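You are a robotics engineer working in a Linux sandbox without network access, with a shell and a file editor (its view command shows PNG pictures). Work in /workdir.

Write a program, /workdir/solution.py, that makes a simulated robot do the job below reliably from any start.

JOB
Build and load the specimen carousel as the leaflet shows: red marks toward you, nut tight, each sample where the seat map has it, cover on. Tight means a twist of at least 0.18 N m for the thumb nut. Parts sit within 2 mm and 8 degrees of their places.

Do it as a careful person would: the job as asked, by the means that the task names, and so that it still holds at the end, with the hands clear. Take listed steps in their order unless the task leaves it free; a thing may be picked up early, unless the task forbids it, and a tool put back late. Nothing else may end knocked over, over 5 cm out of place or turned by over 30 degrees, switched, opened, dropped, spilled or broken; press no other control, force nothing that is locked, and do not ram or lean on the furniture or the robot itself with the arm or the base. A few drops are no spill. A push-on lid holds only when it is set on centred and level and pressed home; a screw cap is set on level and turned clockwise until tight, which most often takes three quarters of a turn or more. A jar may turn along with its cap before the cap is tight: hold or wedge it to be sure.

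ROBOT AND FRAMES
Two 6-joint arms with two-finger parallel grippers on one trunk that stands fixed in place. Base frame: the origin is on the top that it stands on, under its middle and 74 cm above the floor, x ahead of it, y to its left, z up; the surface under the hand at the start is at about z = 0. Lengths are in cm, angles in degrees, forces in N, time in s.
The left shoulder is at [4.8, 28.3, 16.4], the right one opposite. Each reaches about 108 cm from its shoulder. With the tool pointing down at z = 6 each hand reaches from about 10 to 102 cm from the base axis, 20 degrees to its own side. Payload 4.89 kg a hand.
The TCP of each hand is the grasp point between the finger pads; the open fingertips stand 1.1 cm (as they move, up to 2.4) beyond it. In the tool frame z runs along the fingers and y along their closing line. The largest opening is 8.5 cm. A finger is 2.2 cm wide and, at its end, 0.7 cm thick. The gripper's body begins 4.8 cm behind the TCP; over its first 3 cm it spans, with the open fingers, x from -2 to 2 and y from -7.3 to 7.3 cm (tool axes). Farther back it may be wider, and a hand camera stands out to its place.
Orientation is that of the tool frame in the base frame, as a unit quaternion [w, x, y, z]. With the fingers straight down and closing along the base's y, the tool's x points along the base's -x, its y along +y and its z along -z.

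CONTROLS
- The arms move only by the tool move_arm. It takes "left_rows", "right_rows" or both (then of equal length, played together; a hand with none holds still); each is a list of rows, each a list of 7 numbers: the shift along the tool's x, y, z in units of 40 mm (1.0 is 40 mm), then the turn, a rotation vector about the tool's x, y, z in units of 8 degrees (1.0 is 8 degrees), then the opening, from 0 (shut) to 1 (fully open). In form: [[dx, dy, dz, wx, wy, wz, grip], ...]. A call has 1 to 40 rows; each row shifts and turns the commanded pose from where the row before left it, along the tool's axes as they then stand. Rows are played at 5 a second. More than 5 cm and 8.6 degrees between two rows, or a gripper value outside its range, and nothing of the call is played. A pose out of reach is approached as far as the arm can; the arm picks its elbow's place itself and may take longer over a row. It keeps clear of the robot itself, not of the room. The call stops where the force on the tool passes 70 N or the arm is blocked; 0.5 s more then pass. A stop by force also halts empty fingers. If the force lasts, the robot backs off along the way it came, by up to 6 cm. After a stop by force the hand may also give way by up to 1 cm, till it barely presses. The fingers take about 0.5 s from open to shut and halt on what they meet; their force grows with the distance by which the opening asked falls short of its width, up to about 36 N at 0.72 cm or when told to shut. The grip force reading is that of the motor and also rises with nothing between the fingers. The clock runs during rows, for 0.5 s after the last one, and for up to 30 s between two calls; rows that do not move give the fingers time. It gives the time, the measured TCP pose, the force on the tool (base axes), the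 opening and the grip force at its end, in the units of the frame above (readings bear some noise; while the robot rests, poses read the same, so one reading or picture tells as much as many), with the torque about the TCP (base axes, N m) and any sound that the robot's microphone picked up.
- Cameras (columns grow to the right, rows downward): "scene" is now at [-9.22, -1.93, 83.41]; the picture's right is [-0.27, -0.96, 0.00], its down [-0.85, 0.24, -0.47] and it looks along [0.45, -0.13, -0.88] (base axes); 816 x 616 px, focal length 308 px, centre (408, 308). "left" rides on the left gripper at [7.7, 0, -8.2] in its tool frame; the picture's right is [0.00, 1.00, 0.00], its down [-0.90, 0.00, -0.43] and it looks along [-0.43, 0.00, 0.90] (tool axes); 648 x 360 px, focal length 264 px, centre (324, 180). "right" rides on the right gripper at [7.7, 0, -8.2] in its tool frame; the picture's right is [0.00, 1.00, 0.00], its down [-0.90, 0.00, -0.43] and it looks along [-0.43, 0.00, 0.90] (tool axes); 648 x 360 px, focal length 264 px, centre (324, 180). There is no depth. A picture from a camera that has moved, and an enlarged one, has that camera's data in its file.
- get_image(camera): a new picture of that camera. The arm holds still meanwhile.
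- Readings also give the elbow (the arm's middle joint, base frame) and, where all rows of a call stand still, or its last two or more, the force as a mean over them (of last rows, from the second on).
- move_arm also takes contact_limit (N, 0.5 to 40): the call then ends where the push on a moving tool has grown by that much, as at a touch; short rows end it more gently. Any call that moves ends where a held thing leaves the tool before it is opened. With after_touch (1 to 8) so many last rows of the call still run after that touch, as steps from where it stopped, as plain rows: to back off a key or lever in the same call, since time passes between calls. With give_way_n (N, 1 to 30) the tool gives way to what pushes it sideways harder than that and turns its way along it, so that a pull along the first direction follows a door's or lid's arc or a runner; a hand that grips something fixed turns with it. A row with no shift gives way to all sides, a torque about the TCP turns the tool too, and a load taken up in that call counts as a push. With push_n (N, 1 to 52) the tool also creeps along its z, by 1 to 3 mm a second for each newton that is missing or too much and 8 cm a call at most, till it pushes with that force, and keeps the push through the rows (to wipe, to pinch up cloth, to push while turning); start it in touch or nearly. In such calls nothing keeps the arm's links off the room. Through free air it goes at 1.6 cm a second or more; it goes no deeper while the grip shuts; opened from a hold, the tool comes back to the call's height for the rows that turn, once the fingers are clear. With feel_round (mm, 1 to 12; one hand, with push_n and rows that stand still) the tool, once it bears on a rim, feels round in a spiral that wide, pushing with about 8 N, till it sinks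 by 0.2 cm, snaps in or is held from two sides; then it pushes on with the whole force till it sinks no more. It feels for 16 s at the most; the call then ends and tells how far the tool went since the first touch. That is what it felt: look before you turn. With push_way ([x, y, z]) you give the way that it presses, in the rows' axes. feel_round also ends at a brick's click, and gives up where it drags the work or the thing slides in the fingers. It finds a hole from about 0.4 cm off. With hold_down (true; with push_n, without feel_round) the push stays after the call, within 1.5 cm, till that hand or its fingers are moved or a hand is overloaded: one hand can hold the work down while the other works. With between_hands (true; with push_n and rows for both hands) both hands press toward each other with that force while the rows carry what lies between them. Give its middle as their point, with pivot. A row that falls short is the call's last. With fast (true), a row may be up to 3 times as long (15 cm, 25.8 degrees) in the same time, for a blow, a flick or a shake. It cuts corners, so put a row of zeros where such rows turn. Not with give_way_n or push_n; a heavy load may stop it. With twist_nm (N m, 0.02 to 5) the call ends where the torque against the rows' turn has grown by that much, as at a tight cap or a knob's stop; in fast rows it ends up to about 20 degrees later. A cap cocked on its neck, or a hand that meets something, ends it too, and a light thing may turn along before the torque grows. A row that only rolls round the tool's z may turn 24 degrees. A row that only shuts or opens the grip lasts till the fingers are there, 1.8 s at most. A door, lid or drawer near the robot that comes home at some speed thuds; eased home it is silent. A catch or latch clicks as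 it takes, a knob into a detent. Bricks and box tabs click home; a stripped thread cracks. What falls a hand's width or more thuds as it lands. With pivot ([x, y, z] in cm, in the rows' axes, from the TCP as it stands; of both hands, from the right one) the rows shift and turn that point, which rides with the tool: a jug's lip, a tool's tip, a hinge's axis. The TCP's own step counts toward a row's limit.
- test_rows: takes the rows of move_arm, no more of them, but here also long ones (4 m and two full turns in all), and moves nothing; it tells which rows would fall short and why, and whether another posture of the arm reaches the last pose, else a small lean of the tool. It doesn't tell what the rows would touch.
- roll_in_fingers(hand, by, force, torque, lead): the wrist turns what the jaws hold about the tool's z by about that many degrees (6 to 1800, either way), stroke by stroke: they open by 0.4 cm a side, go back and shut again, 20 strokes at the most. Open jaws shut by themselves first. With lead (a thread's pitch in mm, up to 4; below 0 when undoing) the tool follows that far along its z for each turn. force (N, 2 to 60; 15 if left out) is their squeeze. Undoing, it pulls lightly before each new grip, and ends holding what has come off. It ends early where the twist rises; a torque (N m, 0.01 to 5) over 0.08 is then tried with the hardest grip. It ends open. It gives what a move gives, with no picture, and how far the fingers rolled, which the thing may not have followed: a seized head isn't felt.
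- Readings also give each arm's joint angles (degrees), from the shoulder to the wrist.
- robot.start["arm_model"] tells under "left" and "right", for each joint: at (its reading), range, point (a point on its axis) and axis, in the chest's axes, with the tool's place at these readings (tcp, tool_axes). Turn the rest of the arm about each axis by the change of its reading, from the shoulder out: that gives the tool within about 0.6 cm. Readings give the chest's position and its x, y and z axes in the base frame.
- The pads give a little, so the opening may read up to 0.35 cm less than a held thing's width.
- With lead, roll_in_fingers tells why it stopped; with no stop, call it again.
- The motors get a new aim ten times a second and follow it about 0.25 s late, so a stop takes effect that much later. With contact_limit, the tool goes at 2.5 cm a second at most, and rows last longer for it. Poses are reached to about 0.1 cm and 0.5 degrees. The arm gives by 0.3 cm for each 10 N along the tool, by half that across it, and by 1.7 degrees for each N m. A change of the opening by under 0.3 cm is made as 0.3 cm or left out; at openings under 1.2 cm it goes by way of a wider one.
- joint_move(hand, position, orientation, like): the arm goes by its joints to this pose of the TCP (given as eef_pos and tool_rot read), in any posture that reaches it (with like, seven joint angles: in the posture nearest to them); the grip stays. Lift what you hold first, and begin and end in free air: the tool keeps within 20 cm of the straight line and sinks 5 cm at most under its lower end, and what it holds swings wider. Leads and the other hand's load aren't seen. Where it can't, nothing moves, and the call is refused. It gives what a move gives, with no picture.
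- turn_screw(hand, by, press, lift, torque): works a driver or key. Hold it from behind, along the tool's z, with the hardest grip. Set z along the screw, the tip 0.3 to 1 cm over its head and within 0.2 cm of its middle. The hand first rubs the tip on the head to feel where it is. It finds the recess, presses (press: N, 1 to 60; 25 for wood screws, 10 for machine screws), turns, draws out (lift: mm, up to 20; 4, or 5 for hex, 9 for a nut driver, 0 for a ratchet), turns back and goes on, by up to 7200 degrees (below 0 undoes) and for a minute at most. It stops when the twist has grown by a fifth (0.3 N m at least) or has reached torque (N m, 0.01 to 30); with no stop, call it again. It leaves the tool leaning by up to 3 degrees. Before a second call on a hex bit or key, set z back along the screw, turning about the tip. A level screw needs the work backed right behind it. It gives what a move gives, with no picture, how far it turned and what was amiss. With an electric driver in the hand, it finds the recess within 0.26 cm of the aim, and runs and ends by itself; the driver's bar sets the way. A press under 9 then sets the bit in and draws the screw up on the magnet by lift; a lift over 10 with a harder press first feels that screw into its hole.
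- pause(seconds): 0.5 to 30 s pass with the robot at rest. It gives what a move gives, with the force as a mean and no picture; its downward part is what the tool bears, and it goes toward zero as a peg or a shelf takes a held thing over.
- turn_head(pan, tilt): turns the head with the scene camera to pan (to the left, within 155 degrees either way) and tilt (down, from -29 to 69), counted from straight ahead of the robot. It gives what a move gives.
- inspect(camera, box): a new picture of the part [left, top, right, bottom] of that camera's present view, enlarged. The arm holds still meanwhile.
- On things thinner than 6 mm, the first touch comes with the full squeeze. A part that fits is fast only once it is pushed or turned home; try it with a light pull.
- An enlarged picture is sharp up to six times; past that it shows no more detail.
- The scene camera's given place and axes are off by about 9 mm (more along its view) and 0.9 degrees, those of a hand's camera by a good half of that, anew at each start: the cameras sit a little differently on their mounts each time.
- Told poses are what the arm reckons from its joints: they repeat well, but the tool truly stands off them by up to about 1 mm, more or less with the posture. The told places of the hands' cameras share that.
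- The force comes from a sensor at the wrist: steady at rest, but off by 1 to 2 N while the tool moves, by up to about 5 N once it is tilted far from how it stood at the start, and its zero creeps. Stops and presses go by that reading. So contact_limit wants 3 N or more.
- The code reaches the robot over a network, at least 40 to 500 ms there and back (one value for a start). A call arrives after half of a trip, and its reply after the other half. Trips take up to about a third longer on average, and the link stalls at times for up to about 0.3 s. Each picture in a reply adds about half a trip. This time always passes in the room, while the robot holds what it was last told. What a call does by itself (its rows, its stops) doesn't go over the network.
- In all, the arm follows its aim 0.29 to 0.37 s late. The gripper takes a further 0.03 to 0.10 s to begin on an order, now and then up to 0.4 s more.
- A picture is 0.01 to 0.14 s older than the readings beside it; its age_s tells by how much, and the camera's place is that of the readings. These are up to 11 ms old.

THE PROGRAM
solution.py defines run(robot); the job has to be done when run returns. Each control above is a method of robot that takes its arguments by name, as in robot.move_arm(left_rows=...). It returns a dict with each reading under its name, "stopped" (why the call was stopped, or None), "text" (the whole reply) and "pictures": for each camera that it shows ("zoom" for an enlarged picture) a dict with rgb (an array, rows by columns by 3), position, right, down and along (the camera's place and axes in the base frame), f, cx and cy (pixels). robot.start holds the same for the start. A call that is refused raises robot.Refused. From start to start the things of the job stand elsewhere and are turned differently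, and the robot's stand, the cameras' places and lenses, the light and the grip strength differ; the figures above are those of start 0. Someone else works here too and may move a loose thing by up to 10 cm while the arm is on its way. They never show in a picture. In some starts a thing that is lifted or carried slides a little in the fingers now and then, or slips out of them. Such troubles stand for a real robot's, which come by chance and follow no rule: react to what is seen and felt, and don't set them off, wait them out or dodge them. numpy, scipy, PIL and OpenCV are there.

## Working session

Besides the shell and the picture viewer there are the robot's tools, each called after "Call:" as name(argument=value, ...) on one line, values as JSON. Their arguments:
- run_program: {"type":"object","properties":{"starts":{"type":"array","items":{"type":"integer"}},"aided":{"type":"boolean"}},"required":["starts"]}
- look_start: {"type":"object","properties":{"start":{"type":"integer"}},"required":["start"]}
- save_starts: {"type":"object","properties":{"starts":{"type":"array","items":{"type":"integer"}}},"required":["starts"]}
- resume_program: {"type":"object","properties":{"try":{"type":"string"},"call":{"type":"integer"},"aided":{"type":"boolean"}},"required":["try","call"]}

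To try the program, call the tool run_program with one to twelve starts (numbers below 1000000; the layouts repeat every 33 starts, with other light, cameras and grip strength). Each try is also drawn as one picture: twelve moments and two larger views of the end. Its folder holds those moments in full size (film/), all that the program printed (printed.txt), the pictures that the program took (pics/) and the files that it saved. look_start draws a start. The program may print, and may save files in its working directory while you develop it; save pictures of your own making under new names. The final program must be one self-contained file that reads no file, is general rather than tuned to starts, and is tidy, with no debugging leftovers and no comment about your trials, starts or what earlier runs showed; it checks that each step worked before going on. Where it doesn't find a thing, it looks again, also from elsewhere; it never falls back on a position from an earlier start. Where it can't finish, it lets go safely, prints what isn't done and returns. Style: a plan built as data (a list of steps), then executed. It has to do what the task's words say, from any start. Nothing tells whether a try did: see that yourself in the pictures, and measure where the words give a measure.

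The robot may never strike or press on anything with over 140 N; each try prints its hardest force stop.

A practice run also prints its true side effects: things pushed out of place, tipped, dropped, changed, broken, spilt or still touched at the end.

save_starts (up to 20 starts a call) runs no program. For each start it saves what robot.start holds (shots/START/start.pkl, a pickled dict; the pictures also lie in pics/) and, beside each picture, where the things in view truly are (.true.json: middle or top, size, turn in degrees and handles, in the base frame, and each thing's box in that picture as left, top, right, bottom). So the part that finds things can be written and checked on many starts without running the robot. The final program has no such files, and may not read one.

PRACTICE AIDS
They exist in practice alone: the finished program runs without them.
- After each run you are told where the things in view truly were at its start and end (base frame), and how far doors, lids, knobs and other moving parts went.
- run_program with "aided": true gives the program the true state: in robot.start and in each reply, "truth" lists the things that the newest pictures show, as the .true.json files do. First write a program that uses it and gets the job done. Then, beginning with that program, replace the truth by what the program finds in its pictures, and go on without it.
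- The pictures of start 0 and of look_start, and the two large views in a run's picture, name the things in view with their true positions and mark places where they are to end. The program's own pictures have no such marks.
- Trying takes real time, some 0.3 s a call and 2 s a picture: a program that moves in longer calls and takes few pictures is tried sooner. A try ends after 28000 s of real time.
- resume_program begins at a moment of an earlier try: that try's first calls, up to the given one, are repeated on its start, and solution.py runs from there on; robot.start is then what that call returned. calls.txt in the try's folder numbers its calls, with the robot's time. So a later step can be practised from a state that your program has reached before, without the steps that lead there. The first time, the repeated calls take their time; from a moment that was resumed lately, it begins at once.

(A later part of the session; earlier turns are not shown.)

```bash
cd /workdir && cat src/85_skills.py
```

```text
# ---------------------------------------------------------------- looking closely

def close_view(cell, hand, kind, pose, border):
    """An enlarged view of the thing, with the other things and the hand's load in the way."""
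    things = [(other, at) for other, at in cell.where.items() if other is not kind and other not in BOARDS]
    things += [(hand.held, hand.pose @ hand.hold)] if hand.held not in (None, kind) else []
    view = cell.look_at(hand, kind.outside(pose), border)
    return view.behind([body for other, at in things for body in other.shape.blockers(at)])


def refine(view, kind, pose, reach, lean):
    """The pose fitted in height too; lean is how far it may have tipped."""
    spin = 10 if kind.period else lean
    pose = fit(view, kind.shape, pose, reach, (1, 1, 0.001), (0.01, 0.01, spin))
    return fit(view, kind.shape, pose, 0.12, (1, 1, 0.3), (lean, lean, spin))


def borne_out(view, kind, pose):
    return agreement(view, kind.shape, pose) > least_fit(kind)


def any_spin(kind, pose):
    """A sample may have turned about its axis: its pose at the turns that look different."""
    spins = np.linspace(-0.4, 0.5, 10) * kind.period if kind.is_sample and kind.period else [0]
    return [pose @ upright((0, 0, 0), spin) for spin in spins]


def measure(cell, hand, kind, guess, lean=0.01):
    """The thing's pose near the guess, or None where the picture doesn't bear one out."""
    view = close_view(cell, hand, kind, guess, 0.6)
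    starts = guess, search(view, kind.shape, any_spin(kind, guess), 0.6, 0.05)
    pose = max((refine(view, kind, start, reach, lean) for start, reach in zip(starts, (0.25, 0.1))),
               key=lambda pose: evidence(view, kind.shape, pose))
    return pose if borne_out(view, kind, pose) else None


def best_fit(view, kind, starts):
    return max((fit(view, kind.shape, start, 0.15, (1, 1, 1), (10, 10, 10)) for start in starts),
               key=lambda pose: evidence(view, kind.shape, pose))


def measure_hold(cell, hand):
    """Finds how the load sits in the fingers: it may have slid down or swung about their closing line."""
    kind, guess = hand.held, hand.pose @ hand.hold
    view = close_view(cell, hand, kind, guess, 0.8)
    tips = place(hand.pose, UP * finger_length(hand.width))
    starts = [guess] + [
        search(view, kind.shape, [lifted(swung(guess, tips, turn(hand.pose[:3, 1], swing)), -slid)
                                  for swing in swings for slid in (0, 0.3, 0.6)], 0.5, 0.05)
        for swings in ((-3, 0, 3), (-28, -21, -14, -7), (7, 14, 21, 28))]
    pose = best_fit(view, kind, starts)
    pose = best_fit(view, kind, any_spin(kind, pose))
    if not borne_out(view, kind, pose):
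        raise Trouble(f"the {kind.name} doesn't show in the fingers")
    hand.hold = inverse(hand.pose) @ pose


def spun_like(pose, like, period):
    """Of the poses that look the same, the one that is turned most like the other."""
    between = like[:3, :3].T @ pose[:3, :3]
    spin = math.degrees(math.atan2(between[1, 0] - between[0, 1], between[0, 0] + between[1, 1]))
    return pose @ upright((0, 0, 0), (wrap(spin, period) if period else 0) - spin)


def facing_like(kind, pose, like):
    """The two faces of a ring that lies on its side can't be told apart, so it is taken to face as it did."""
    turned_over = abs(pose[2, 2]) < 0.5 and pose[:3, 2] @ like[:3, 2] < -0.5
    return pose @ pose_of(UP * kind.height, turn([1, 0, 0], 180)) if turned_over else pose


def examine(cell, hand, kind):
    """Brings what is known of a loose part up to date; it may have been moved, or taken for another."""
    before = cell.where[kind]
    middle, view = kind.middle(before), close_view(cell, hand, kind, before, 1.2)
    cell.lose(kind)
    if kind in SMALL:
        finding = Finding(cell, view, middle, 0.7)
        take_note(cell, [finding] * (finding.clarity > FAIR_FIT))
        if kind in (SLEEVE, NUT) and kind in cell.where:
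            cell.where[kind] = facing_like(kind, cell.where[kind], before)
        return
    pose = settle(view, kind, before, 0.3)
    if cell.setbacks or agreement(view, kind.shape, pose) < least_fit(kind) + 0.05:
        note_large(cell, view, kind, middle, 1.2)
    else:
        cell.where[kind] = indexed(view, pose) if kind is TURRET else pose


def is_near(kind, pose, other, shift, swing):
    angle = np.linalg.norm(turn_vector(pose[:3, :3].T @ other[:3, :3]))
    return np.linalg.norm(kind.middle(pose) - kind.middle(other)) < shift and angle < swing


# ---------------------------------------------------------------- handling the parts

NUT_PITCH, NUT_TORQUE = 1.25, 0.25
HOLDING_FORCE, MOST_WRIGGLES = 38, 20


def approach(cell, move):
    """Brings the open fingers over the part and gives its pose; None if it lies otherwise than planned."""
    hand, kind, grip = move.hand, move.kind, move.grip
    planned = cell.where[kind]
    hand.opening = grip.width + grip.spare
    ahead = [planned @ grip.tool, move.place.pose @ grip.tool]
    hidden = clearances(cell.solids([kind]), ahead[:1], SIGHT_LINE)[0] < -0.3 or cell.setbacks % 3 == 2
    if hidden:
        cell.face(kind.outside(planned), 17 + kind.radius, [hand])
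    else:
        cell.travel(hand, backed(ahead[0], HOVER), ahead)
    examine(cell, hand, kind)
    if kind not in cell.where:
        raise Trouble(f"the {kind.name} isn't where it was")
    seen = spun_like(cell.where[kind], planned, kind.period if move.place.onto or kind not in SMALL else 0)
    if not is_near(kind, seen, planned, 0.5, 7 if tilt_of(planned) < 20 else 14):
        return None
    if hidden:
        cell.travel(hand, backed(seen @ grip.tool, HOVER), ahead)
    hand.move(backed(seen @ grip.tool, HOVER - 1))
    return seen


def shut_on(cell, move, pose):
    """Goes down on the part from just above and shuts the fingers on it."""
    hand, kind, grip = move.hand, move.kind, move.grip
    tool = pose @ grip.tool
    shallow = lowest_of(tool, finger_balls(grip.width)) < floor_at(cell, kind.middle(pose), kind)[0] + 0.15
    hand.move(lifted(tool, -0.2 if shallow else -0.05 * min(cell.setbacks, 3)), 0.5, contact_limit=8)
    if np.linalg.norm(hand.pose[:3, 3] - tool[:3, 3]) > 0.35:
        raise Trouble(f"the fingers met something on their way to the {kind.name}")
    hand.set_opening(0)
    if abs(hand.width - grip.width) > grip.play:
        raise Trouble(f"the fingers shut to {hand.width:.1f} cm on the {kind.name}")


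def pick(cell, move, pose):
    hand, kind = move.hand, move.kind
    shut_on(cell, move, pose)
    hand.held, hand.hold = kind, inverse(hand.pose) @ pose
    del cell.where[kind]
    on_carousel = gap(hand.pose[:3, 3], cell.where[STAND][:3, 3]) < 2
    if not hand.move(lifted(hand.pose, FITS[kind].above if on_carousel else 1.8), 0.5, contact_limit=30):
        let_go(cell, hand, hand.force[2])
        raise Trouble(f"the {kind.name} didn't come up with the hand")


def lower(hand, tool, force):
    """Goes down toward the pose till the tool bears that force, and tells how far above the pose it is then."""
    hand.move(lifted(tool, -0.35), 0.3, contact_limit=force)
    return hand.pose[2, 3] - tool[2, 3]


def let_go(cell, hand, unloaded):
    """Eases off till the tool bears about what it did when unloaded, then opens the fingers and draws them away."""
    ease = 0.03 * (hand.force[2] - unloaded - 2)
    if ease > 0.1:
        hand.move(lifted(hand.pose, ease))
    cell.where[hand.held], hand.held = hand.pose @ hand.hold, None
    hand.set_opening(hand.width + SPARE_TO_LET_GO)
    hand.move(backed(hand.pose, 3), 1.5)


def as_seen(cell, hand, spot):
    """The place as this camera sees it from here, going by the part that takes the load up."""
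    known = cell.where[spot.onto]
    seen = measure(cell, hand, spot.onto, known)
    if seen is None:
        if spot.onto is RACK:
            cell.lose(RACK)
        raise Trouble(f"the {spot.onto.name} doesn't show where it should")
    pose = seen @ inverse(known) @ spot.pose
    return Place(pose, spot.floor + pose[2, 3] - spot.pose[2, 3], spot.onto)


def engage(cell, hand, spot):
    """Lowers the load till it has gone in; gives its place as seen, and the force from before it touched."""
    kind, fit = hand.held, FITS[hand.held]
    for _ in range(3):
        unloaded = hand.force[2]
        measure_hold(cell, hand)
        seen, grip = as_seen(cell, hand, spot), Grip(inverse(hand.hold), hand.width)
        tool, drop = seen.pose @ grip.tool, drop_of(seen, grip)
        room = clearances(cell.solids(), [lifted(spot.pose @ grip.tool, drop + 0.2)], grip.fingers(0.3))[0]
        most_lean = STEEPEST_LEAN + 8 if spot.onto is RACK else fit.lean
        if drop > HIGHEST_DROP + 0.1 or room < 0 or lean_of(tool) > most_lean:
            raise Trouble(f"the {kind.name} sits badly in the fingers")
        if fit.aside or not is_near(kind, hand.pose @ hand.hold, lifted(seen.pose, fit.above), 1, 4):
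            hand.move(lifted(tool, fit.above))
        for height in (0.6, 0.25):
            hand.move(lifted(tool, fit.entry + height))
        height = lower(hand, lifted(tool, drop), 10) + drop
        for options in ({}, {"feel_round": 3}) if kind is not NUT else ():
            if height > max(fit.engaged * bool(options), drop + 0.15):
                hand.press(15, **options)
                height = hand.pose[2, 3] - tool[2, 3]
        if height <= max(fit.engaged, drop + 0.15):
            return seen.pose, unloaded
        hand.move(lifted(hand.pose, fit.above - height + 0.3), 1.0)
        hand.move(lookout(kind, spot, tool))
    raise Trouble(f"the {kind.name} doesn't go in")


def screw_down(cell, hand):
    cell.where[NUT], hand.held = hand.pose @ hand.hold, None
    for _ in range(5):
        hand.read(hand.robot.roll_in_fingers(hand=hand.side, by=720, force=20, torque=NUT_TORQUE, lead=NUT_PITCH))
        hand.opening = hand.width
        if hand.width < FITS[NUT].width:
            raise Trouble("the thumb nut isn't between the fingers")
        if "torque asked" in (hand.stopped or ""):
            hand.move(backed(hand.pose, 3), 1.5)
            return
    raise Trouble("the thumb nut doesn't come tight")


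def sits_at(cell, hand, kind, seat, seen, play=0.2):
    """Whether the picture shows the part at its seat, which this camera sees at seen. Notes where the part is."""
    pose = measure(cell, hand, kind, seen, 3)
    if pose is None:
        return False
    miss, sight = kind.middle(pose) - kind.middle(seen), unit(kind.middle(seen) - hand.view_from(hand.pose).eye)
    if kind in SMALL:
        miss -= 0.7 * (miss @ sight) * sight
    pose = seat @ inverse(seen) @ pose
    sits = (np.linalg.norm(miss) < play and tilt_of(pose) < 5
            and is_near(kind, spun_like(pose, seat, kind.period), seat, 1, 7.5))
    cell.where[kind] = spun_like(seat, pose, 0) if sits else pose
    return sits


def sits_on_second_look(cell, hand, kind, spot):
    hand = cell.face(kind.outside(spot.pose), 16 + kind.radius, taken=[hand.view_from(hand.pose).eye])
    return sits_at(cell, hand, kind, spot.pose, as_seen(cell, hand, spot).pose)


def put(cell, hand, spot):
    kind, tool = hand.held, spot.pose @ inverse(hand.hold)
    cell.travel(hand, lookout(kind, spot, tool), [tool])
    if spot.onto is None:
        unloaded = hand.force[2]
        lower(hand, tool, 4)
        let_go(cell, hand, unloaded)
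        return
    seen, unloaded = engage(cell, hand, spot)
    if kind is NUT:
        screw_down(cell, hand)
    else:
        let_go(cell, hand, unloaded)
    if not (sits_at(cell, hand, kind, spot.pose, seen) or sits_on_second_look(cell, hand, kind, spot)):
        raise Trouble(f"the {kind.name} doesn't sit right")
    if spot.onto is not RACK:
        cell.mounted.append(kind)


def carry(cell, move, pose):
    pick(cell, move, pose)
    put(cell, move.hand, move.place)


def wriggle(hand, way):
    """Twists what the fingers hold to and fro, and urges it along the way."""
    centred = hand.pose[:3, :3]
    for _ in range(4):
        tool, steps = pose_of(hand.pose[:3, 3], centred), np.linspace(0.05, 0.22, len(WRIGGLE))
        hand.move(tool)
        hand.follow([shifted(twisted(tool, roll), step * unit(way)) for roll, step in zip(WRIGGLE, steps)])
        if hand.width < 0.7:
            return


def hold_rack(cell, hand, tool, way):
    """Has the other hand press the rack down, and gives that hand."""
    helper, hover = cell.other(hand), hand.pose
    helper.opening = SURVEY_OPENING
    for hold in islice(bearings_on_rack(cell, hand, tool, way), 5):
        if cell.drive(helper, backed(hold, 4)) or cell.reach(helper, backed(hold, 4)) and cell.drive(hand, hover):
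            break
    else:
        raise Trouble("the two hands can't both get at the rack")
    helper.move(hold)
    unloaded = helper.force[2]
    helper.press(HOLDING_FORCE, hold_down=True)
    if helper.force[2] - unloaded < HOLDING_FORCE / 3:
        cell.lose(RACK)
        raise Trouble("the other hand doesn't bear on the rack")
    return helper


def loosen(cell, move, pose):
    """Works a jammed sample some way toward the nearest hole while the other hand holds the rack down.

    The rack creeps along by about half of the hand's way all the same, so it is drawn back to where it belongs.
    """
    hand, kind, tool, rack = move.hand, move.kind, pose @ move.grip.tool, cell.where[RACK]
    way = (as_seen(cell, hand, move.place).pose - pose)[:3, 3] * [1, 1, 0]
    if np.linalg.norm(way) < HOLE_PLAY:
        cell.where[kind] = move.place.pose
        return
    cell.racks_seen.append(rack)
    if len(cell.racks_seen) > MOST_WRIGGLES:
        raise Trouble(f"the {kind.name} stays jammed in the rack")
    helper = hold_rack(cell, hand, tool, way)
    shut_on(cell, move, pose)
    wriggle(hand, way)
    helper.move(backed(helper.pose, HOVER), 1.0)
    if hand.width > 0.7:
        back = spun_like(cell.racks_seen[0], rack, RACK.period) @ inverse(rack)
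        goal = back @ shifted(tool, (hand.pose - tool)[:3, 3] * [0.5, 0.5, 0])
        hand.move(lifted(goal, hand.pose[2, 3] - goal[2, 3]), 0.3, contact_limit=10)
    hand.set_opening(move.grip.width + move.grip.spare)
    hand.move(backed(hand.pose, HOVER), 1.5)
    onlooker = cell.face(RACK.outside(rack), 20 + RACK.radius)
    view = close_view(cell, onlooker, RACK, rack, 2.5)
    cell.lose(RACK)
    cell.lose(kind)
    note_large(cell, view, RACK, RACK.middle(rack), 2.5)


def set_down(cell, hand):
    """Sets aside a load that is still in the hand: upright if that can be done, else as it hangs."""
    kind, places_for = hand.held, asides(cell, hand.held, hand.pose[:3, 3])
    for lay in (None, 0) if cell.setbacks < 4 else (0,):
        grip = Grip(inverse(hand.hold), hand.width, lay=lay)
        _, spot = best_place(cell, hand, kind, grip, places_for(grip), hand.joints)
        if spot:
            put(cell, hand, spot)
            return
    raise Trouble(f"no place to set the {kind.name} down")


def recover(cell):
    """After a setback: notes a lost load, opens empty fingers, and brings each arm to where it can move freely."""
    for hand in cell.hands:
        if hand.held and hand.width < 0.7:
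            cell.last_seen[hand.held], hand.held = hand.pose[:3, 3], None
        if hand.held is None and hand.opening == 0:
            hand.set_opening(max(SURVEY_OPENING, hand.width + SPARE_TO_LET_GO))
        if hand.pose[2, 3] < 25 and cell.space(hand, parked=True).room([hand.pose]) < 1:
            hand.move(lifted(hand.pose, 4), 1.0, contact_limit=30)
        if slack_of(hand.joints).min() < -JOINT_RESERVE / 2:
            hand.move(arm_at(hand.side, np.clip(hand.joints, JOINT_LOW, JOINT_HIGH))[0], 1.0, contact_limit=15)


def work_on(cell, kind, done, next_move, make=carry):
    """Moves the part, and whatever stands in its way, till done() holds."""
    for _ in range(14):
        loaded = [hand for hand in cell.hands if hand.held]
        if loaded:
            set_down(cell, loaded[0])
        elif cell.missing():
            explore(cell, cell.last_seen[cell.missing()[0]], (9, 9))
        elif done():
            return
        elif (move := next_move(cell, kind)) is None:
            examine(cell, cell.face(kind.outside(cell.where[kind]), 20 + kind.radius), kind)
            if cell.setbacks % 3 == 2 and kind in cell.where:
                cell.lose(kind)
            raise Trouble(f"no way to grip the {kind.name}")
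        elif (pose := approach(cell, move)) is not None:
            make(cell, move, pose)
    raise Trouble(f"the {kind.name} can't be brought to its place")
```

```bash
cd /workdir && sed -n 90,116p runs/059_start77/calls.txt | cut -c1-260; cat src/50_hand.py
```

```text
90 192.7 s inspect
91 195.8 s inspect
92 206.4 s test_rows
93 209.6 s move_arm
94 209.7 s inspect
95 213.2 s move_arm
96 216.0 s move_arm
97 217.4 s move_arm
98 219.2 s move_arm
99 219.6 s test_rows
100 222.1 s move_arm
101 222.2 s inspect
102 222.8 s inspect
103 224.2 s move_arm
104 225.4 s move_arm
105 227.6 s move_arm
106 228.7 s move_arm
107 229.9 s move_arm
108 231.5 s move_arm
109 233.1 s move_arm
110 233.2 s inspect
111 239.3 s test_rows
112 244.7 s move_arm
113 245.6 s test_rows
114 254.3 s move_arm
115 263.1 s move_arm
116 268.9 s move_arm
# ---------------------------------------------------------------- one hand

class Trouble(Exception):
    """A step didn't work out."""


class Hand:
    """One arm with its gripper and its camera."""

    def __init__(self, robot, side):
        self.robot, self.side = robot, side
        self.read(robot.start)
        self.opening = min(self.width, FULL_OPENING)
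        picture = self.robot.start["pictures"].get(side) or robot.get_image(camera=side)["pictures"][side]
        self.lens = picture
        self.camera = inverse(self.pose) @ View(picture).told
        self.mount, self.cast = np.eye(4), np.ones(3)
        self.held, self.hold = None, None

    def read(self, reply):
        side = self.side
        rotation = Rotation.from_quat(np.roll(reply[f"{side}_tool_rot"], -1)).as_matrix()
        self.pose = pose_of(reply[f"{side}_eef_pos"], rotation)
        self.joints = np.delete(reply[f"{side}_joint angles"], 2)
        self.width = reply[f"{side}_width"]
        self.force = np.array(reply[f"{side}_wrist_force"], float)
        self.stopped = reply.get("stopped")
        return reply

    def rows(self, path):
        grip = float(np.clip(self.opening / FULL_OPENING, 0, 1))
        steps = [inverse(a) @ b for a, b in zip([self.pose] + path, path)]
        return [[*map(float, step[:3, 3] / 4), *map(float, turn_vector(step[:3, :3]) / 8), grip] for step in steps]

    def send(self, rows, **options):
        return self.read(self.robot.move_arm(**{f"{self.side}_rows": rows}, **options))

    def can_follow(self, path):
        stride = math.ceil(len(path) / 39)
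        rows = self.rows(path[::-1][::stride][::-1])
        return not any("fall short" in key for key in self.robot.test_rows(**{f"{self.side}_rows": rows}))

    def follow(self, path, **options):
        """Plays the path, and tells whether the tool came to its end."""
        rows = self.rows(path)
        for first in range(0, len(rows), 40):
            self.send(rows[first:first + 40], **options)
            self.check_hold()
            miss = inverse(self.pose) @ path[:first + 40][-1]
            if self.stopped or np.linalg.norm(miss[:3, 3]) > 1.2 or np.linalg.norm(turn_vector(miss[:3, :3])) > 4:
                return False
        return True

    def move(self, goal, shift=3.0, **options):
        return self.follow(straight(self.pose, goal, shift), **options)

    def set_opening(self, opening):
        self.opening = opening
        self.send(self.rows([self.pose]))

    def press(self, force, **options):
        """Presses straight down, however the tool leans."""
        self.send(self.rows([self.pose] * 2), push_n=force, push_way=(-self.pose[2, :3]).tolist(), **options)
        self.check_hold()

    def check_hold(self):
        if self.held and self.width < 0.7:
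            raise Trouble(f"the {self.held.name} slipped out of the fingers")

    def bulk(self):
        """The gripper and what it holds, as balls in the tool's frame."""
        load = [] if self.held is None else [placed_balls(self.hold, self.held.hull)]
        return np.vstack([hand_balls(max(self.opening, self.width)), *load])

    def balls(self):
        _, *links = arm_at(self.side, self.joints)
        return np.vstack([*links, placed_balls(self.pose, self.bulk())])

    def view_from(self, pose, picture=None):
        """The picture as taken from this pose of the tool, with the gripper and the arm in the way."""
        tip, half = finger_length(self.width), self.width / 2
        view = View(self.lens if picture is None else picture)
        view.told, view.mount, view.cast = pose @ self.camera, self.mount, self.cast
        view.blockers = [Convex.prism(rectangle(x, y, (0, sign * (half + out))), low, high).placed(pose, 0.05)
                         for sign in (-1, 1) for x, y, out, low, high in (
                             (1.1, 0.36, 0.36, tip - 3.8, tip), (0.8, 0.67, 0.67, tip - 3.8, tip - 0.6),
                             (1.9, 2.5, 2.3, -8, tip - 3.4))]
        joints = self.joints if pose is self.pose else joints_for(self.side, pose)
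        view.balls = np.vstack(arm_at(self.side, joints)[1:3])
        return view

    def enlarge(self, box):
        reply = self.robot.inspect(camera=self.side, box=[int(edge) for edge in box])
        return self.view_from(self.pose, reply["pictures"]["zoom"])

    def picture(self):
        return self.view_from(self.pose, self.robot.get_image(camera=self.side)["pictures"][self.side])

    def box_round(self, points, border):
        """The smallest box of the picture's own proportions that takes in the points."""
        whole = self.view_from(self.pose)
        pixels = whole.project(points)
        spare = border * whole.scale(points.mean(0))
        low, high = np.maximum(pixels.min(0) - spare, 0), np.minimum(pixels.max(0) + spare, whole.size)
        steps = np.gcd(*whole.size)
        size = whole.size // steps * np.clip(math.ceil(np.max((high - low) / whole.size) * steps), steps // 6, steps)
        corner = np.clip(np.round((low + high - size) / 2), 0, whole.size - size)
        return [*corner, *(corner + size)]
```

Call:
resume_program(try="059_start77", call=106)

```text
start 77: the program ran to its end; ended at 229 s after 0 calls; force stops 1, the hardest at 70 N; side effects: sc azurite is still touched; picture: runs/065_start77/film.png
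truly, at the start (base frame, cm): stage shuttle middle [29.9, -26.7, 2.8], turned -127.0 degrees; height sleeve middle [40.0, -26.2, 0.6], turned 125.0 degrees; stub turret middle [8.9, -21.6, 1.0], turned -75.0 degrees; beam current cup middle [37.7, 19.1, 1.0], turned 104.0 degrees; garnet sample middle [2.5, 11.5, 1.0], turned 142.0 degrees; alumina sample middle [11.0, -8.0, 1.0], turned -134.0 degrees; malachite sample middle [33.6, 21.2, 1.0], turned -169.0 degrees; sulphur sample middle [15.4, -2.2, 1.0], turned 112.0 degrees; graphite sample middle [36.5, -9.1, 1.0], turned -176.0 degrees; rhodonite sample middle [10.9, 8.8, 1.0], turned 126.0 degrees; azurite sample middle [29.2, -9.8, 2.0], turned -56.0 degrees; carnelian sample middle [28.7, 26.6, 1.0], turned -143.0 degrees; fluorite sample middle [18.3, 3.4, 1.0], turned 76.0 degrees; dust cover middle [39.6, 2.2, 2.7], turned 1.0 degrees; thumb nut middle [43.2, -8.4, 0.6], turned -32.0 degrees; leaflet middle [57.4, -19.5, 13.3], turned -90.0 degrees
truly, at the end (base frame, cm): stage shuttle middle [29.9, -26.7, 2.8], turned -127.0 degrees; height sleeve middle [40.0, -26.2, 0.6], turned 125.0 degrees; stub turret middle [8.9, -21.6, 1.0], turned -75.0 degrees; beam current cup middle [37.7, 19.1, 1.0], turned 104.0 degrees; garnet sample middle [2.5, 11.5, 1.0], turned 142.0 degrees; alumina sample middle [11.0, -8.0, 1.0], turned -134.0 degrees; malachite sample middle [33.6, 21.2, 1.0], turned -169.0 degrees; sulphur sample middle [15.4, -2.2, 1.0], turned 112.0 degrees; graphite sample middle [36.5, -9.1, 1.0], turned -176.0 degrees; rhodonite sample middle [10.9, 8.8, 1.0], turned 126.0 degrees; azurite sample middle [24.2, 3.1, 1.9], turned -33.0 degrees; carnelian sample middle [28.7, 26.6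, 1.0], turned -143.0 degrees; fluorite sample middle [18.3, 3.4, 1.0], turned 76.0 degrees; dust cover middle [39.6, 2.2, 2.7], turned 1.0 degrees; thumb nut middle [43.2, -8.4, 0.6], turned -32.0 degrees; stub storage block middle [26.5, 12.0, 0.8], turned -90.0 degrees
None [('left_eef_pos', [-13.76, 63.49, 68.51]), ('left_wrist_force', [-0.4, 0.6, 0.5]), ('left_mean force', [-0.39, 0.47, 0.54]), ('left_width', 2.01), ('left_finger_force', 0.0), ('right_eef_pos', [24.66, 3.33, 4.42]), ('right_wrist_force', [-2.0, -3.1, 16.0]), ('right_mean force', [-1.47, -2.43, 12.25]), ('right_width', 1.53), ('right_finger_force', 42.2)]
```

Call:
resume_program(try="059_start77", call=105)

```text
start 77: the program ran to its end; ended at 228 s after 0 calls; force stops 1, the hardest at 70 N; side effects: sc azurite is still touched; picture: runs/066_start77/film.png
truly, at the start (base frame, cm): stage shuttle middle [29.9, -26.7, 2.8], turned -127.0 degrees; height sleeve middle [40.0, -26.2, 0.6], turned 125.0 degrees; stub turret middle [8.9, -21.6, 1.0], turned -75.0 degrees; beam current cup middle [37.7, 19.1, 1.0], turned 104.0 degrees; garnet sample middle [2.5, 11.5, 1.0], turned 142.0 degrees; alumina sample middle [11.0, -8.0, 1.0], turned -134.0 degrees; malachite sample middle [33.6, 21.2, 1.0], turned -169.0 degrees; sulphur sample middle [15.4, -2.2, 1.0], turned 112.0 degrees; graphite sample middle [36.5, -9.1, 1.0], turned -176.0 degrees; rhodonite sample middle [10.9, 8.8, 1.0], turned 126.0 degrees; azurite sample middle [29.2, -9.8, 2.0], turned -56.0 degrees; carnelian sample middle [28.7, 26.6, 1.0], turned -143.0 degrees; fluorite sample middle [18.3, 3.4, 1.0], turned 76.0 degrees; dust cover middle [39.6, 2.2, 2.7], turned 1.0 degrees; thumb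 nut middle [43.2, -8.4, 0.6], turned -32.0 degrees; leaflet middle [57.4, -19.5, 13.3], turned -90.0 degrees
truly, at the end (base frame, cm): stage shuttle middle [29.9, -26.7, 2.8], turned -127.0 degrees; height sleeve middle [40.0, -26.2, 0.6], turned 125.0 degrees; stub turret middle [8.9, -21.6, 1.0], turned -75.0 degrees; beam current cup middle [37.7, 19.1, 1.0], turned 104.0 degrees; garnet sample middle [2.5, 11.5, 1.0], turned 142.0 degrees; alumina sample middle [11.0, -8.0, 1.0], turned -134.0 degrees; malachite sample middle [33.6, 21.2, 1.0], turned -169.0 degrees; sulphur sample middle [15.4, -2.2, 1.0], turned 112.0 degrees; graphite sample middle [36.5, -9.1, 1.0], turned -176.0 degrees; rhodonite sample middle [10.9, 8.8, 1.0], turned 126.0 degrees; azurite sample middle [24.2, 3.0, 1.9], turned -33.0 degrees; carnelian sample middle [28.7, 26.6, 1.0], turned -143.0 degrees; fluorite sample middle [18.3, 3.4, 1.0], turned 76.0 degrees; dust cover middle [39.6, 2.2, 2.7], turned 1.0 degrees; thumb nut middle [43.2, -8.4, 0.6], turned -32.0 degrees; stub storage block middle [26.5, 12.0, 0.8], turned -90.0 degrees
stopped in row 6 (right hand): the force on the tool passed its limit at 70 N (the readings are from after the stop); the commanded pose is now the measured one [('left_eef_pos', [-13.75, 63.49, 68.51]), ('left_wrist_force', [-0.4, 0.4, 0.8]), ('left_width', 2.01), ('left_finger_force', 0.1), ('right_eef_pos', [24.66, 3.3, 4.41]), ('right_wrist_force', [-1.0, 0.4, 2.3]), ('right_width', 1.53), ('right_finger_force', 42.0)]
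```

```bash
cd /workdir; for s in 79 80 81 82 88; do echo "== $s"; cat runs/059_start$s/printed.txt | cut -c1-200; done; cat src/90_plan.py
```

```text
== 79
Done: find the stand
Done: find the parts
Done: loosen jammed samples
Done: clear the stand
Setback: the shuttle isn't where it was
Done: put the shuttle on the dowels
Done: put the sleeve on the post
Done: put the turret on the post
Done: screw the thumb nut tight
Setback: the fingers shut to 1.5 cm on the beam current cup
Setback: the fingers shut to 1.5 cm on the beam current cup
Setback: the beam current cup isn't where it was
Setback: the fingers shut to 1.5 cm on the beam current cup
Done: put the beam current cup in seat 1
Done: put the garnet in seat 2
Done: put the alumina in seat 3
Done: put the malachite in seat 4
Done: put the sulphur in seat 5
Done: put the graphite in seat 6
Done: put the rhodonite in seat 7
Done: put the azurite in seat 8
Done: put the carnelian in seat 9
Done: put the fluorite in seat 10
Done: check the seats
Done: put the cover on
Done: take the hands clear
== 80
Done: find the stand
Done: find the parts
Done: loosen jammed samples
Done: clear the stand
Setback: the shuttle isn't where it was
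Done: put the shuttle on the dowels
Setback: the sleeve slipped out of the fingers
Done: put the sleeve on the post
Setback: the turret doesn't show in the fingers
Done: put the turret on the post
Done: screw the thumb nut tight
Done: put the beam current cup in seat 1
Setback: the garnet slipped out of the fingers
Done: put the garnet in seat 2
Done: put the alumina in seat 3
Done: put the malachite in seat 4
Done: put the sulphur in seat 5
Done: put the graphite in seat 6
Done: put the rhodonite in seat 7
Done: put the azurite in seat 8
Done: put the carnelian in seat 9
Done: put the fluorite in seat 10
Done: check the seats
Done: put the cover on
Done: take the hands clear
== 81
Done: find the stand
Done: find the parts
Done: loosen jammed samples
Done: clear the stand
Done: put the shuttle on the dowels
Done: put the sleeve on the post
Done: put the turret on the post
Done: screw the thumb nut tight
Done: put the beam current cup in seat 1
Done: put the garnet in seat 2
Done: put the alumina in seat 3
Done: put the malachite in seat 4
Done: put the sulphur in seat 5
Done: put the graphite in seat 6
Setback: the fingers shut to 0.0 cm on the rhodonite
Setback: the rhodonite isn't where it was
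Done: put the rhodonite in seat 7
Done: put the azurite in seat 8
Done: put the carnelian in seat 9
Done: put the fluorite in seat 10
Done: check the seats
Done: put the cover on
Done: take the hands clear
== 82
Done: find the stand
Done: find the parts
Done: loosen jammed samples
Done: clear the stand
Done: put the shuttle on the dowels
Setback: the fingers shut to 0.0 cm on the sleeve
Setback: the sleeve isn't where it was
Done: put the sleeve on the post
Done: put the turret on the post
Done: screw the thumb nut tight
Done: put the beam current cup in seat 1
Done: put the garnet in seat 2
Done: put the alumina in seat 3
Done: put the malachite in seat 4
Done: put the sulphur in seat 5
Done: put the graphite in seat 6
Done: put the rhodonite in seat 7
Done: put the azurite in seat 8
Done: put the carnelian in seat 9
Done: put the fluorite in seat 10
Done: check the seats
Done: put the cover on
Done: take the hands clear
== 88
Done: find the stand
Setback: not to be found: carnelian
Done: find the parts
Done: loosen jammed samples
Done: clear the stand
Done: put the shuttle on the dowels
Done: put the sleeve on the post
Done: put the turret on the post
Done: screw the thumb nut tight
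Done: put the beam current cup in seat 1
Setback: the fingers shut to 0.0 cm on the garnet
Setback: the garnet isn't where it was
Done: put the garnet in seat 2
Setback: the alumina slipped out of the fingers
Setback: the alumina slipped out of the fingers
Done: put the alumina in seat 3
Done: put the malachite in seat 4
Done: put the sulphur in seat 5
Done: put the graphite in seat 6
Done: put the rhodonite in seat 7
Setback: the azurite isn't where it was
Done: put the azurite in seat 8
Setback: the fingers met something on their way to the carnelian
Done: put the carnelian in seat 9
Done: put the fluorite in seat 10
Done: check the seats
Setback: the cover slipped out of the fingers
Done: put the cover on
Done: take the hands clear
# ---------------------------------------------------------------- the plan

MOST_SETBACKS, FRESH_START_AFTER = 24, 8


def loosen_samples(cell):
    """Frees the samples that are jammed in the rack, while there is still room for both hands."""
    for kind in SAMPLES:
        work_on(cell, kind, lambda: not is_jammed(cell, kind), move_to_loosen, loosen)


def clear_stand(cell):
    """Sets aside the parts that the turret would cover."""
    for kind in PARTS[PARTS.index(TURRET) + 1:]:
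        work_on(cell, kind, lambda: not would_be_covered(cell, kind), move_aside)


def mount(cell, kind):
    work_on(cell, kind, lambda: kind in cell.mounted, move_toward_seat)


def check_seats(cell):
    """Looks at every sample once more, and seats anew any that has been disturbed."""
    for kind in SAMPLES:
        mount(cell, kind)
    hand = cell.face(TURRET.outside(cell.where[TURRET]), 19)
    spots = {kind: Place(cell.where[kind], 0.0, TURRET) for kind in SAMPLES}
    error = as_seen(cell, hand, Place(cell.where[TURRET], 0.0, TURRET)).pose - cell.where[TURRET]
    doubtful = [kind for kind, spot in spots.items()
                if not sits_at(cell, hand, kind, spot.pose, shifted(spot.pose, error[:3, 3]), 0.3)]
    cell.mounted = [kind for kind in cell.mounted if kind not in doubtful]
    for kind in doubtful:
        if not sits_on_second_look(cell, hand, kind, spots[kind]):
            raise Trouble(f"the {kind.name} isn't in its seat")
        cell.mounted.append(kind)


def withdraw(cell):
    for hand in cell.hands:
        rise = 26 - hand.pose[2, 3]
        if rise > 0 and not cell.reach(hand, lifted(hand.pose, rise)):
            hand.move(backed(hand.pose, 5), contact_limit=15)


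PLAN = [
    ("find the stand", survey),
    ("find the parts", find_parts),
    ("loosen jammed samples", loosen_samples),
    ("clear the stand", clear_stand),
    ("put the shuttle on the dowels", mount, SHUTTLE),
    ("put the sleeve on the post", mount, SLEEVE),
    ("put the turret on the post", mount, TURRET),
    ("screw the thumb nut tight", mount, NUT),
    *((f"put the {kind.name} in seat {seat}", mount, kind) for seat, kind in enumerate(SAMPLES, 1)),
    ("check the seats", check_seats),
    ("put the cover on", mount, COVER),
    ("take the hands clear", withdraw),
]


def carry_out(cell, action, *arguments):
    """Does one step, and takes it up again after each setback; tells whether it came to its end."""
    for attempt in range(MOST_SETBACKS):
        cell.setbacks = min(attempt, 1 + (attempt - 1) % FRESH_START_AFTER)
        try:
            if attempt:
                recover(cell)
            action(cell, *arguments)
            return True
        except cell.troubles as trouble:
            print(f"Setback: {trouble}")
    return False


def give_up(cell):
    """Sets down whatever is held and takes the hands clear, as far as that can be done."""
    with suppress(*cell.troubles):
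        recover(cell)
        for hand in cell.hands:
            if hand.held:
                set_down(cell, hand)
    with suppress(*cell.troubles):
        withdraw(cell)


def run(robot):
    cell = Cell(robot)
    for index, (name, *step) in enumerate(PLAN):
        if not carry_out(cell, *step):
            give_up(cell)
            print("Not done: " + "; ".join(name for name, *_ in PLAN[index:]))
            return
        print(f"Done: {name}")
```

```bash
cd /workdir && cat src/80_moves.py
```

```text
# ---------------------------------------------------------------- choosing a move

SPARES_TO_PICK, SPARE_TO_LET_GO = (1.1, 0.6), 0.6
HOVER, STEEPEST_LEAN, HIGHEST_DROP = 5.0, 44.0, 0.42
PITCHES = (0, -12, 12, -24, 24, -33, 33, -41, 41)
SIGHT_LINE = np.array([[7.7 * share, 0, 1.5 - (9.7 + HOVER) * share, 0.7] for share in np.linspace(0.15, 0.9, 9)])
WRIGGLE = [0, *[8, 16, 8, 0, -8, -16, -8, 0] * 4]
RACK_HOLES = [(x, 4.5 * y, RACK_TOP - PIN_TOP) for x in (-2.3, 2.3) for y in range(-2, 3)]
HOLE_PLAY = 0.35


@dataclass(eq=False)
class Grip:
    tool: np.ndarray     # the tool's pose in the part's frame
    width: float
    pitch: float = 0.0   # how far the tool leans from the part's axis
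    cost: float = 0.0
    lay: float = None    # the tool's lean for laying the part on the table, where it can't be stood upright
    play: float = 0.35   # how far the width may turn out otherwise
    spare: float = 0.0   # how much wider the fingers open on their way to it

    @property
    def is_rough(self):
        return self.play > 0.5

    def fingers(self, spare):
        return np.vstack([finger_balls(self.width), finger_balls(self.width + spare)])


@dataclass(eq=False)
class Place:
    pose: np.ndarray
    floor: float         # the level that the fingertips can't pass
    onto: Kind = None    # what takes the part up; None for the table
    cost: float = 0.0


@dataclass(eq=False)
class Move:
    hand: Hand
    kind: Kind
    grip: Grip
    place: Place


def backed(tool, by):
    return tool @ pose_of([0, 0, -by])


def twisted(tool, roll):
    return tool @ upright((0, 0, 0), roll)


def lean_of(tool):
    return 180 - tilt_of(tool)


def pinch(level, yaw, pitch, width, deeper=0.0, aside=0.0, cost=0.0, lay=None):
    """The grip whose fingertips reach so much deeper than the level on the part's axis."""
    rotation = tool_down(yaw, pitch)
    point = UP * level + rotation @ [aside, 0, deeper - finger_length(width)]
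    return Grip(pose_of(point, rotation), width, pitch, cost + abs(aside) / 2, lay)


def standing_grips(kind, yaws):
    fit = FITS[kind]
    if kind.is_sample:
        return [pinch(fit.level, yaw, 0, fit.width, deeper, 0, cost) for yaw in yaws[0] + np.arange(0, 360, 6)
                for deeper, cost in ((0.35, 0.0), (0.13, 0.5))] + [
            pinch(fit.level, yaw, pitch, fit.width, 0.2, aside, 0.6 + abs(pitch) / 20)
            for yaw in yaws for pitch in PITCHES for aside in (-0.5, 0, 0.5)]
    widths = {0: 5.4, 90: 4.6, 180: 5.4, 270: 4.6} if kind is SHUTTLE else dict.fromkeys(yaws, fit.width)
    return [pinch(fit.lowest + 0.22 + (1.1 - abs(pitch) / 90) * math.sin(math.radians(abs(pitch))), yaw, pitch, width,
                  0, -pitch / 90, abs(pitch) / 15) for yaw, width in widths.items() for pitch in PITCHES]


def tipping_grips(kind, tilt, yaws):
    """Grips on a thing that lies on its side or top, with which the hand can tip it over to its next rest."""
    fit, rest = FITS[kind], (110 if tilt > 140 else 43) if kind.is_sample else (100 if tilt > 140 else 15)
    return [pinch(fit.level, yaw, sign * (tilt - lean), fit.width, 0.2, aside,
                  cost=abs(lean - 33) / 30, lay=sign * (tilt - lean - rest))
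            for yaw in yaws for sign in (-1, 1) for lean in (24, 33, 41) for aside in (-0.7, -0.25, 0, 0.25, 0.7)]


def rough_grips(kind, pose, yaws):
    """Grips at any turn on a thing that lies aslant. They serve only to carry it to a freer spot."""
    width, found = max(FITS[kind].width, 2.2), []
    foot = np.array([*kind.middle(pose)[:2], kind.outside(pose)[:, 2].min()])
    for yaw, pitch, aside in product(yaws, (0, -22, 22, -40, 40), (-0.6, 0, 0.6)):
        slant = math.sin(math.radians(pitch))
        tips = foot + (0.25 + 1.1 * abs(slant)) * UP + (aside + 0.9 * slant) * bearing(yaw)
        tool = backed(pose_of(tips, tool_down(yaw, pitch)), finger_length(width))
        found.append(Grip(inverse(pose) @ tool, width, 90, 5 + abs(aside) + abs(pitch) / 12, pitch, width - 1))
    return found


def grips(kind, pose):
    """The grips that may serve for the part as it lies."""
    tilt, yaws = tilt_of(pose), heading(pose[2, :2]) + np.arange(0, 360, 15)
    rough = rough_grips(kind, pose, yaws) if kind in SMALL and tilt > 20 else []
    return rough + (tipping_grips(kind, tilt, yaws) if tilt > 65 else standing_grips(kind, yaws))


def joint_travel(first, last):
    return float(np.abs(first - last) @ [1, 1, 1, 0.3, 0.3, 0.5])


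def arm_costs(space, *stages):
    """How awkward it is for the arm to pass through the stages, each a list of poses; infinite where it can't."""
    room = np.min([space.rooms(poses) for poses in stages], 0)
    costs = np.where(room > 0.4, np.maximum(0, 2.5 - room) / 2, np.inf)
    for index in np.flatnonzero(np.isfinite(costs)):
        slack = slack_of(joints_for(space.side, stages[0][index]))
        costs[index] += np.maximum(0, 1 - slack / [10, 10, 8, 15, 15, 25]).sum()
    return costs


def picks(cell, kind, without=(), beside=()):
    """The ways to take the part, as triples of a cost, a hand and a grip, the best first."""
    pose = cell.where[kind]
    solids = cell.solids([kind, *without]) + list(beside)
    options = [grip for grip in grips(kind, pose) if lean_of(pose @ grip.tool) < STEEPEST_LEAN]
    found = []
    for width in {grip.width for grip in options}:
        group = [grip for grip in options if grip.width == width]
        tools = np.array([pose @ grip.tool for grip in group])
        wide, narrow = (np.min([clearances(solids, backed(tools, by), group[0].fingers(spare))
                                for by in (0, 1.5, 3, HOVER)], 0) for spare in SPARES_TO_PICK)
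        tight = (wide < 0.3) & (narrow > wide + 0.1) & [not grip.is_rough for grip in group]
        for grip, spare in zip(group, np.take(SPARES_TO_PICK, tight)):
            grip.spare = spare
        room = np.where(tight, np.minimum(narrow, 0.3), wide)
        group, tools, room = list(compress(group, room > 0.12)), tools[room > 0.12], room[room > 0.12]
        if not group:
            continue
        low_view = np.maximum(0, 0.75 - tools[:, 2, :3] @ unit([7.7, 0, -10.5 - HOVER]))
        costs = [grip.cost for grip in group] + 1.5 * np.maximum(0, 0.9 - room) + 5 * low_view
        costs += [4 * max(0.0, 0.2 - lowest_of(tool, finger_balls(width))) for tool in tools]
        costs += np.clip(2 * (0.2 - clearances(solids, tools, SIGHT_LINE)), 0, 1.5)
        for hand in cell.hands:
            space = Space(hand.side, GRIPPER_BODY, solids, cell.other(hand).balls()[:4])
            totals = costs + arm_costs(space, tools, backed(tools, HOVER))
            found += [(total + joint_travel(hand.joints, joints_for(hand.side, tool)) / 600, hand, grip)
                      for total, tool, grip in zip(totals, tools, group) if np.isfinite(total)]
    return sorted(((cost + cell.doubt(), hand, grip) for cost, hand, grip in found), key=lambda entry: entry[0])


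def drop_of(place, grip):
    """How far above its place the part still is when the fingertips reach the floor."""
    return max(0.0, place.floor - lowest_of(place.pose @ grip.tool, finger_balls(grip.width)))


def best_place(cell, hand, kind, grip, places, start, without=()):
    """The cost of the best of the places for this grip, and that place."""
    places = [place for place in places if lean_of(place.pose @ grip.tool) < STEEPEST_LEAN]
    drops = np.array([drop_of(place, grip) for place in places])
    if not places or drops.min() > HIGHEST_DROP:
        return np.inf, None
    solids = cell.solids([kind, *without])
    tools = np.array([lifted(place.pose @ grip.tool, drop + 0.12) for place, drop in zip(places, drops)])
    room = clearances(solids, tools, grip.fingers(SPARE_TO_LET_GO))
    costs = [place.cost for place in places] + 4 * np.maximum(0, 0.45 - room) + 3 * np.maximum(0, drops - 0.2)
    order = []
    for index in np.flatnonzero((room > 0.1) & (drops <= HIGHEST_DROP)):
        joints = joints_for(hand.side, tools[index])
        if joints is not None:
            order.append((costs[index] + joint_travel(start, joints) / 600, index))
    space = Space(hand.side, GRIPPER_BODY, solids, cell.other(hand).balls()[:4])
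    best = np.inf, None
    for cost, index in sorted(order):
        if cost > best[0] - 0.1:
            break
        tool = tools[index]
        turns = [twisted(tool, roll) for roll in (-60, 60) if kind is NUT and places[index].onto]
        cost += arm_costs(space, [tool], [lookout(kind, places[index], tool)], *zip(turns))[0]
        best = min(best, (cost, places[index]), key=lambda entry: entry[0])
    return best


def lookout(kind, place, tool):
    """Where the hand looks at its load and at the place before it sets the load down."""
    fit = FITS[kind]
    return lifted(tool, fit.above) @ pose_of([-fit.aside, 0, 0]) if place.onto else lifted(tool, 2)


def best_move(cell, kind, places_for, without=()):
    """The cheapest way to bring the part to one of the places that its grip allows, or None."""
    least, move, tried = np.inf, None, 0
    for cost, hand, grip in picks(cell, kind, without):
        tried += move is not None
        if cost > least - 0.25 or tried > 60:
            break
        start = joints_for(hand.side, cell.where[kind] @ grip.tool)
        more, place = best_place(cell, hand, kind, grip, places_for(grip), start, without)
        if cost + more < least:
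            least, move = cost + more, Move(hand, kind, grip, place)
    return move


def seats(cell, kind):
    """For a grip, the part's places on the carousel."""
    onto = FITS[kind].onto
    seat = cell.where[onto] @ inverse(onto.seat) @ kind.seat
    places = [Place(pose, seat[2, 3] + PIN_TOP * kind.is_sample, onto) for pose in spun(seat, kind.period)]
    return lambda grip: [] if abs(grip.pitch) > FITS[kind].lean else places


def free_spots(cell, kind, around):
    """Costs and points of clear places on the table, away from the stand."""
    stand = cell.where[STAND]
    points = grid(place(stand, [3, 2.5, 0]), (18, 36), 2, 1.0).reshape(-1, 3)
    tall = [solid for solid in cell.solids([kind]) if solid.top > 0] + [Solid.standing(stand, 0, 9, radius=9)]
    room = np.minimum(solid_gaps(tall, np.c_[points, np.full(len(points), kind.radius)]),
                      cdist(points[:, :2], SHOULDER[:2] * [[1, 1], [1, -1]]).min(1) - 18 - kind.radius)
    costs = np.where(room > 1.2, 0.25 * np.maximum(0, 8 - room) + cdist(points, [around])[:, 0] / 60, np.inf)
    found = []
    while len(found) < 6 and np.isfinite(costs.min()):
        point = points[costs.argmin()]
        found.append((costs.min(), point))
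        costs[np.linalg.norm(points - point, axis=1) < 7] = np.inf
    return found


def rack_places(cell, kind):
    """The free holes in the rack that the turret won't overhang."""
    others = [solid for other in cell.loose() for solid in other.solids(cell.where[other])] + [TABLE]
    places = []
    for hole in RACK_HOLES if RACK in cell.where else ():
        pose = cell.where[RACK] @ pose_of(hole)
        distance = gap(pose[:3, 3], cell.where[STAND][:3, 3])
        if distance > 12 and solid_gaps(others, np.array([[*kind.middle(pose) + 0.5 * UP, 2]]))[0] > 0:
            places += [Place(turned, pose[2, 3] + PIN_TOP, RACK, distance / 40) for turned in spun(pose, 30)]
    return places


def asides(cell, kind, around):
    """For a grip, the places where the part can wait.

    An upright sample waits in the rack. What only a rough grip could take is laid at random, to offer a better one.
    """
    spots, holes = free_spots(cell, kind, around), rack_places(cell, kind)

    def places_for(grip):
        if grip.lay is None and kind.is_sample:
            return holes
        rotations = [turn(UP, yaw) if grip.lay is None else tool_down(yaw, grip.lay) @ grip.tool[:3, :3].T
                     for yaw in range(0, 360, 30)]
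        whims = 2 * grip.is_rough * (cell.dice.random((len(spots), 1)) + cell.dice.random(len(rotations)))
        return [Place(kind.laid(rotation, point, 0.0), 0.0, None, cost + whim)
                for (cost, point), row in zip(spots, whims) for rotation, whim in zip(rotations, row)]

    return places_for


def move_aside(cell, kind):
    """A move that sets the part aside, or first a loose part that hems it in; None if there is none."""
    middle = kind.middle(cell.where[kind])
    near = sorted((other for other in cell.loose() if other is not kind),
                  key=lambda other: gap(other.middle(cell.where[other]), middle) - other.radius)
    for count in range(6):
        move = best_move(cell, kind, asides(cell, kind, middle), near[:count])
        if move and count:
            other = near[count - 1]
            move = best_move(cell, other, asides(cell, other, 2 * other.middle(cell.where[other]) - middle))
        if move:
            return move
    return None


def move_toward_seat(cell, kind):
    return best_move(cell, kind, seats(cell, kind)) or move_aside(cell, kind)


def nearest_hole(cell, kind):
    return min(place(cell.where[RACK], RACK_HOLES), key=lambda hole: gap(hole, cell.where[kind][:3, 3]))


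def is_jammed(cell, kind):
    """Whether the sample has its pin in the rack, but beside the holes."""
    pose = cell.where[kind]
    return (tilt_of(pose) < 5 and gap(nearest_hole(cell, kind), pose[:3, 3]) > HOLE_PLAY
            and RACK.solids(cell.where[RACK])[0].distance(pose[None, :3, 3])[0] < -0.4)


def bearings_on_rack(cell, hand, tool, way):
    """Poses in which the other hand can hold the rack down while the tool pushes that way, the best in line first."""
    helper = cell.other(hand)
    points = place(cell.where[RACK], grid((0, 0), np.subtract(RACK_HALF, 1.2), 1.0, RACK_TOP + 0.3).reshape(-1, 3))
    turns = [pose_of(rotation=tool_down(yaw, pitch)) for yaw in range(0, 360, 30) for pitch in (-36, -24, 24, 36)]
    turns = [backed(turned, finger_length(SURVEY_OPENING)) for turned in turns]
    turns = [lifted(turned, -lowest_of(turned, hand_balls(SURVEY_OPENING))) for turned in turns]
    busy = [backed(tool, HOVER), shifted(tool, unit(way)), twisted(tool, min(WRIGGLE)), twisted(tool, max(WRIGGLE))]
    working_arm = cell.space(hand, hand_balls(3)).arm_balls(busy)
    space = Space(helper.side, hand_balls(SURVEY_OPENING), cell.solids([RACK]), working_arm)
    for point in sorted(points, key=lambda point: abs(np.cross(way, point - tool[:3, 3])[2])):
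        if gap(point, tool[:3, 3]) > 6:
            poses = np.array([shifted(turned, point) for turned in turns])
            costs = arm_costs(space, poses, backed(poses, 4))
            if np.isfinite(costs.min()):
                yield poses[costs.argmin()]


def move_to_loosen(cell, kind):
    """A grip on the jammed sample's crystal that closes toward the hole and leaves room for both hands, or None."""
    pose = cell.where[kind]
    way = (nearest_hole(cell, kind) - pose[:3, 3]) * [1, 1, 0]
    hands = cell.hands[::-1] if pose[1, 3] > cell.where[RACK][1, 3] else cell.hands
    for slant, hand, side in product((0, 20, -20), hands, (-90, 90)):
        grip = pinch(DISC_TOP + 0.07, heading(way) - yaw_of(pose) + side + slant, 0, 1.4)
        grip.spare, tool = 1.4, pose @ grip.tool
        space = cell.space(hand, hand_balls(2), [kind], parked=True)
        if (space.room([twisted(tool, roll) for roll in set(WRIGGLE)]) > 0.3
                and next(bearings_on_rack(cell, hand, tool, way), None) is not None):
            return Move(hand, kind, grip, Place(shifted(pose, way), RACK_TOP, RACK))
    return None


def would_be_covered(cell, kind):
    """Whether the loaded turret would keep the hands from the part."""
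    stand = cell.where[STAND]
    distance = gap(kind.middle(cell.where[kind]), stand[:3, 3]) - TURRET.radius - kind.radius
    if not 1 < distance < 12:
        return distance <= 1
    carousel = Solid.standing(stand, TURRET_LEVEL, NUT.seat[2, 3] + NUT_TOP, radius=TURRET.radius)
    before, after = (min((cost for cost, *_ in picks(cell, kind, cell.loose(), beside)), default=9.0)
                     for beside in ((), [carousel]))
    return after > before + 0.8
```

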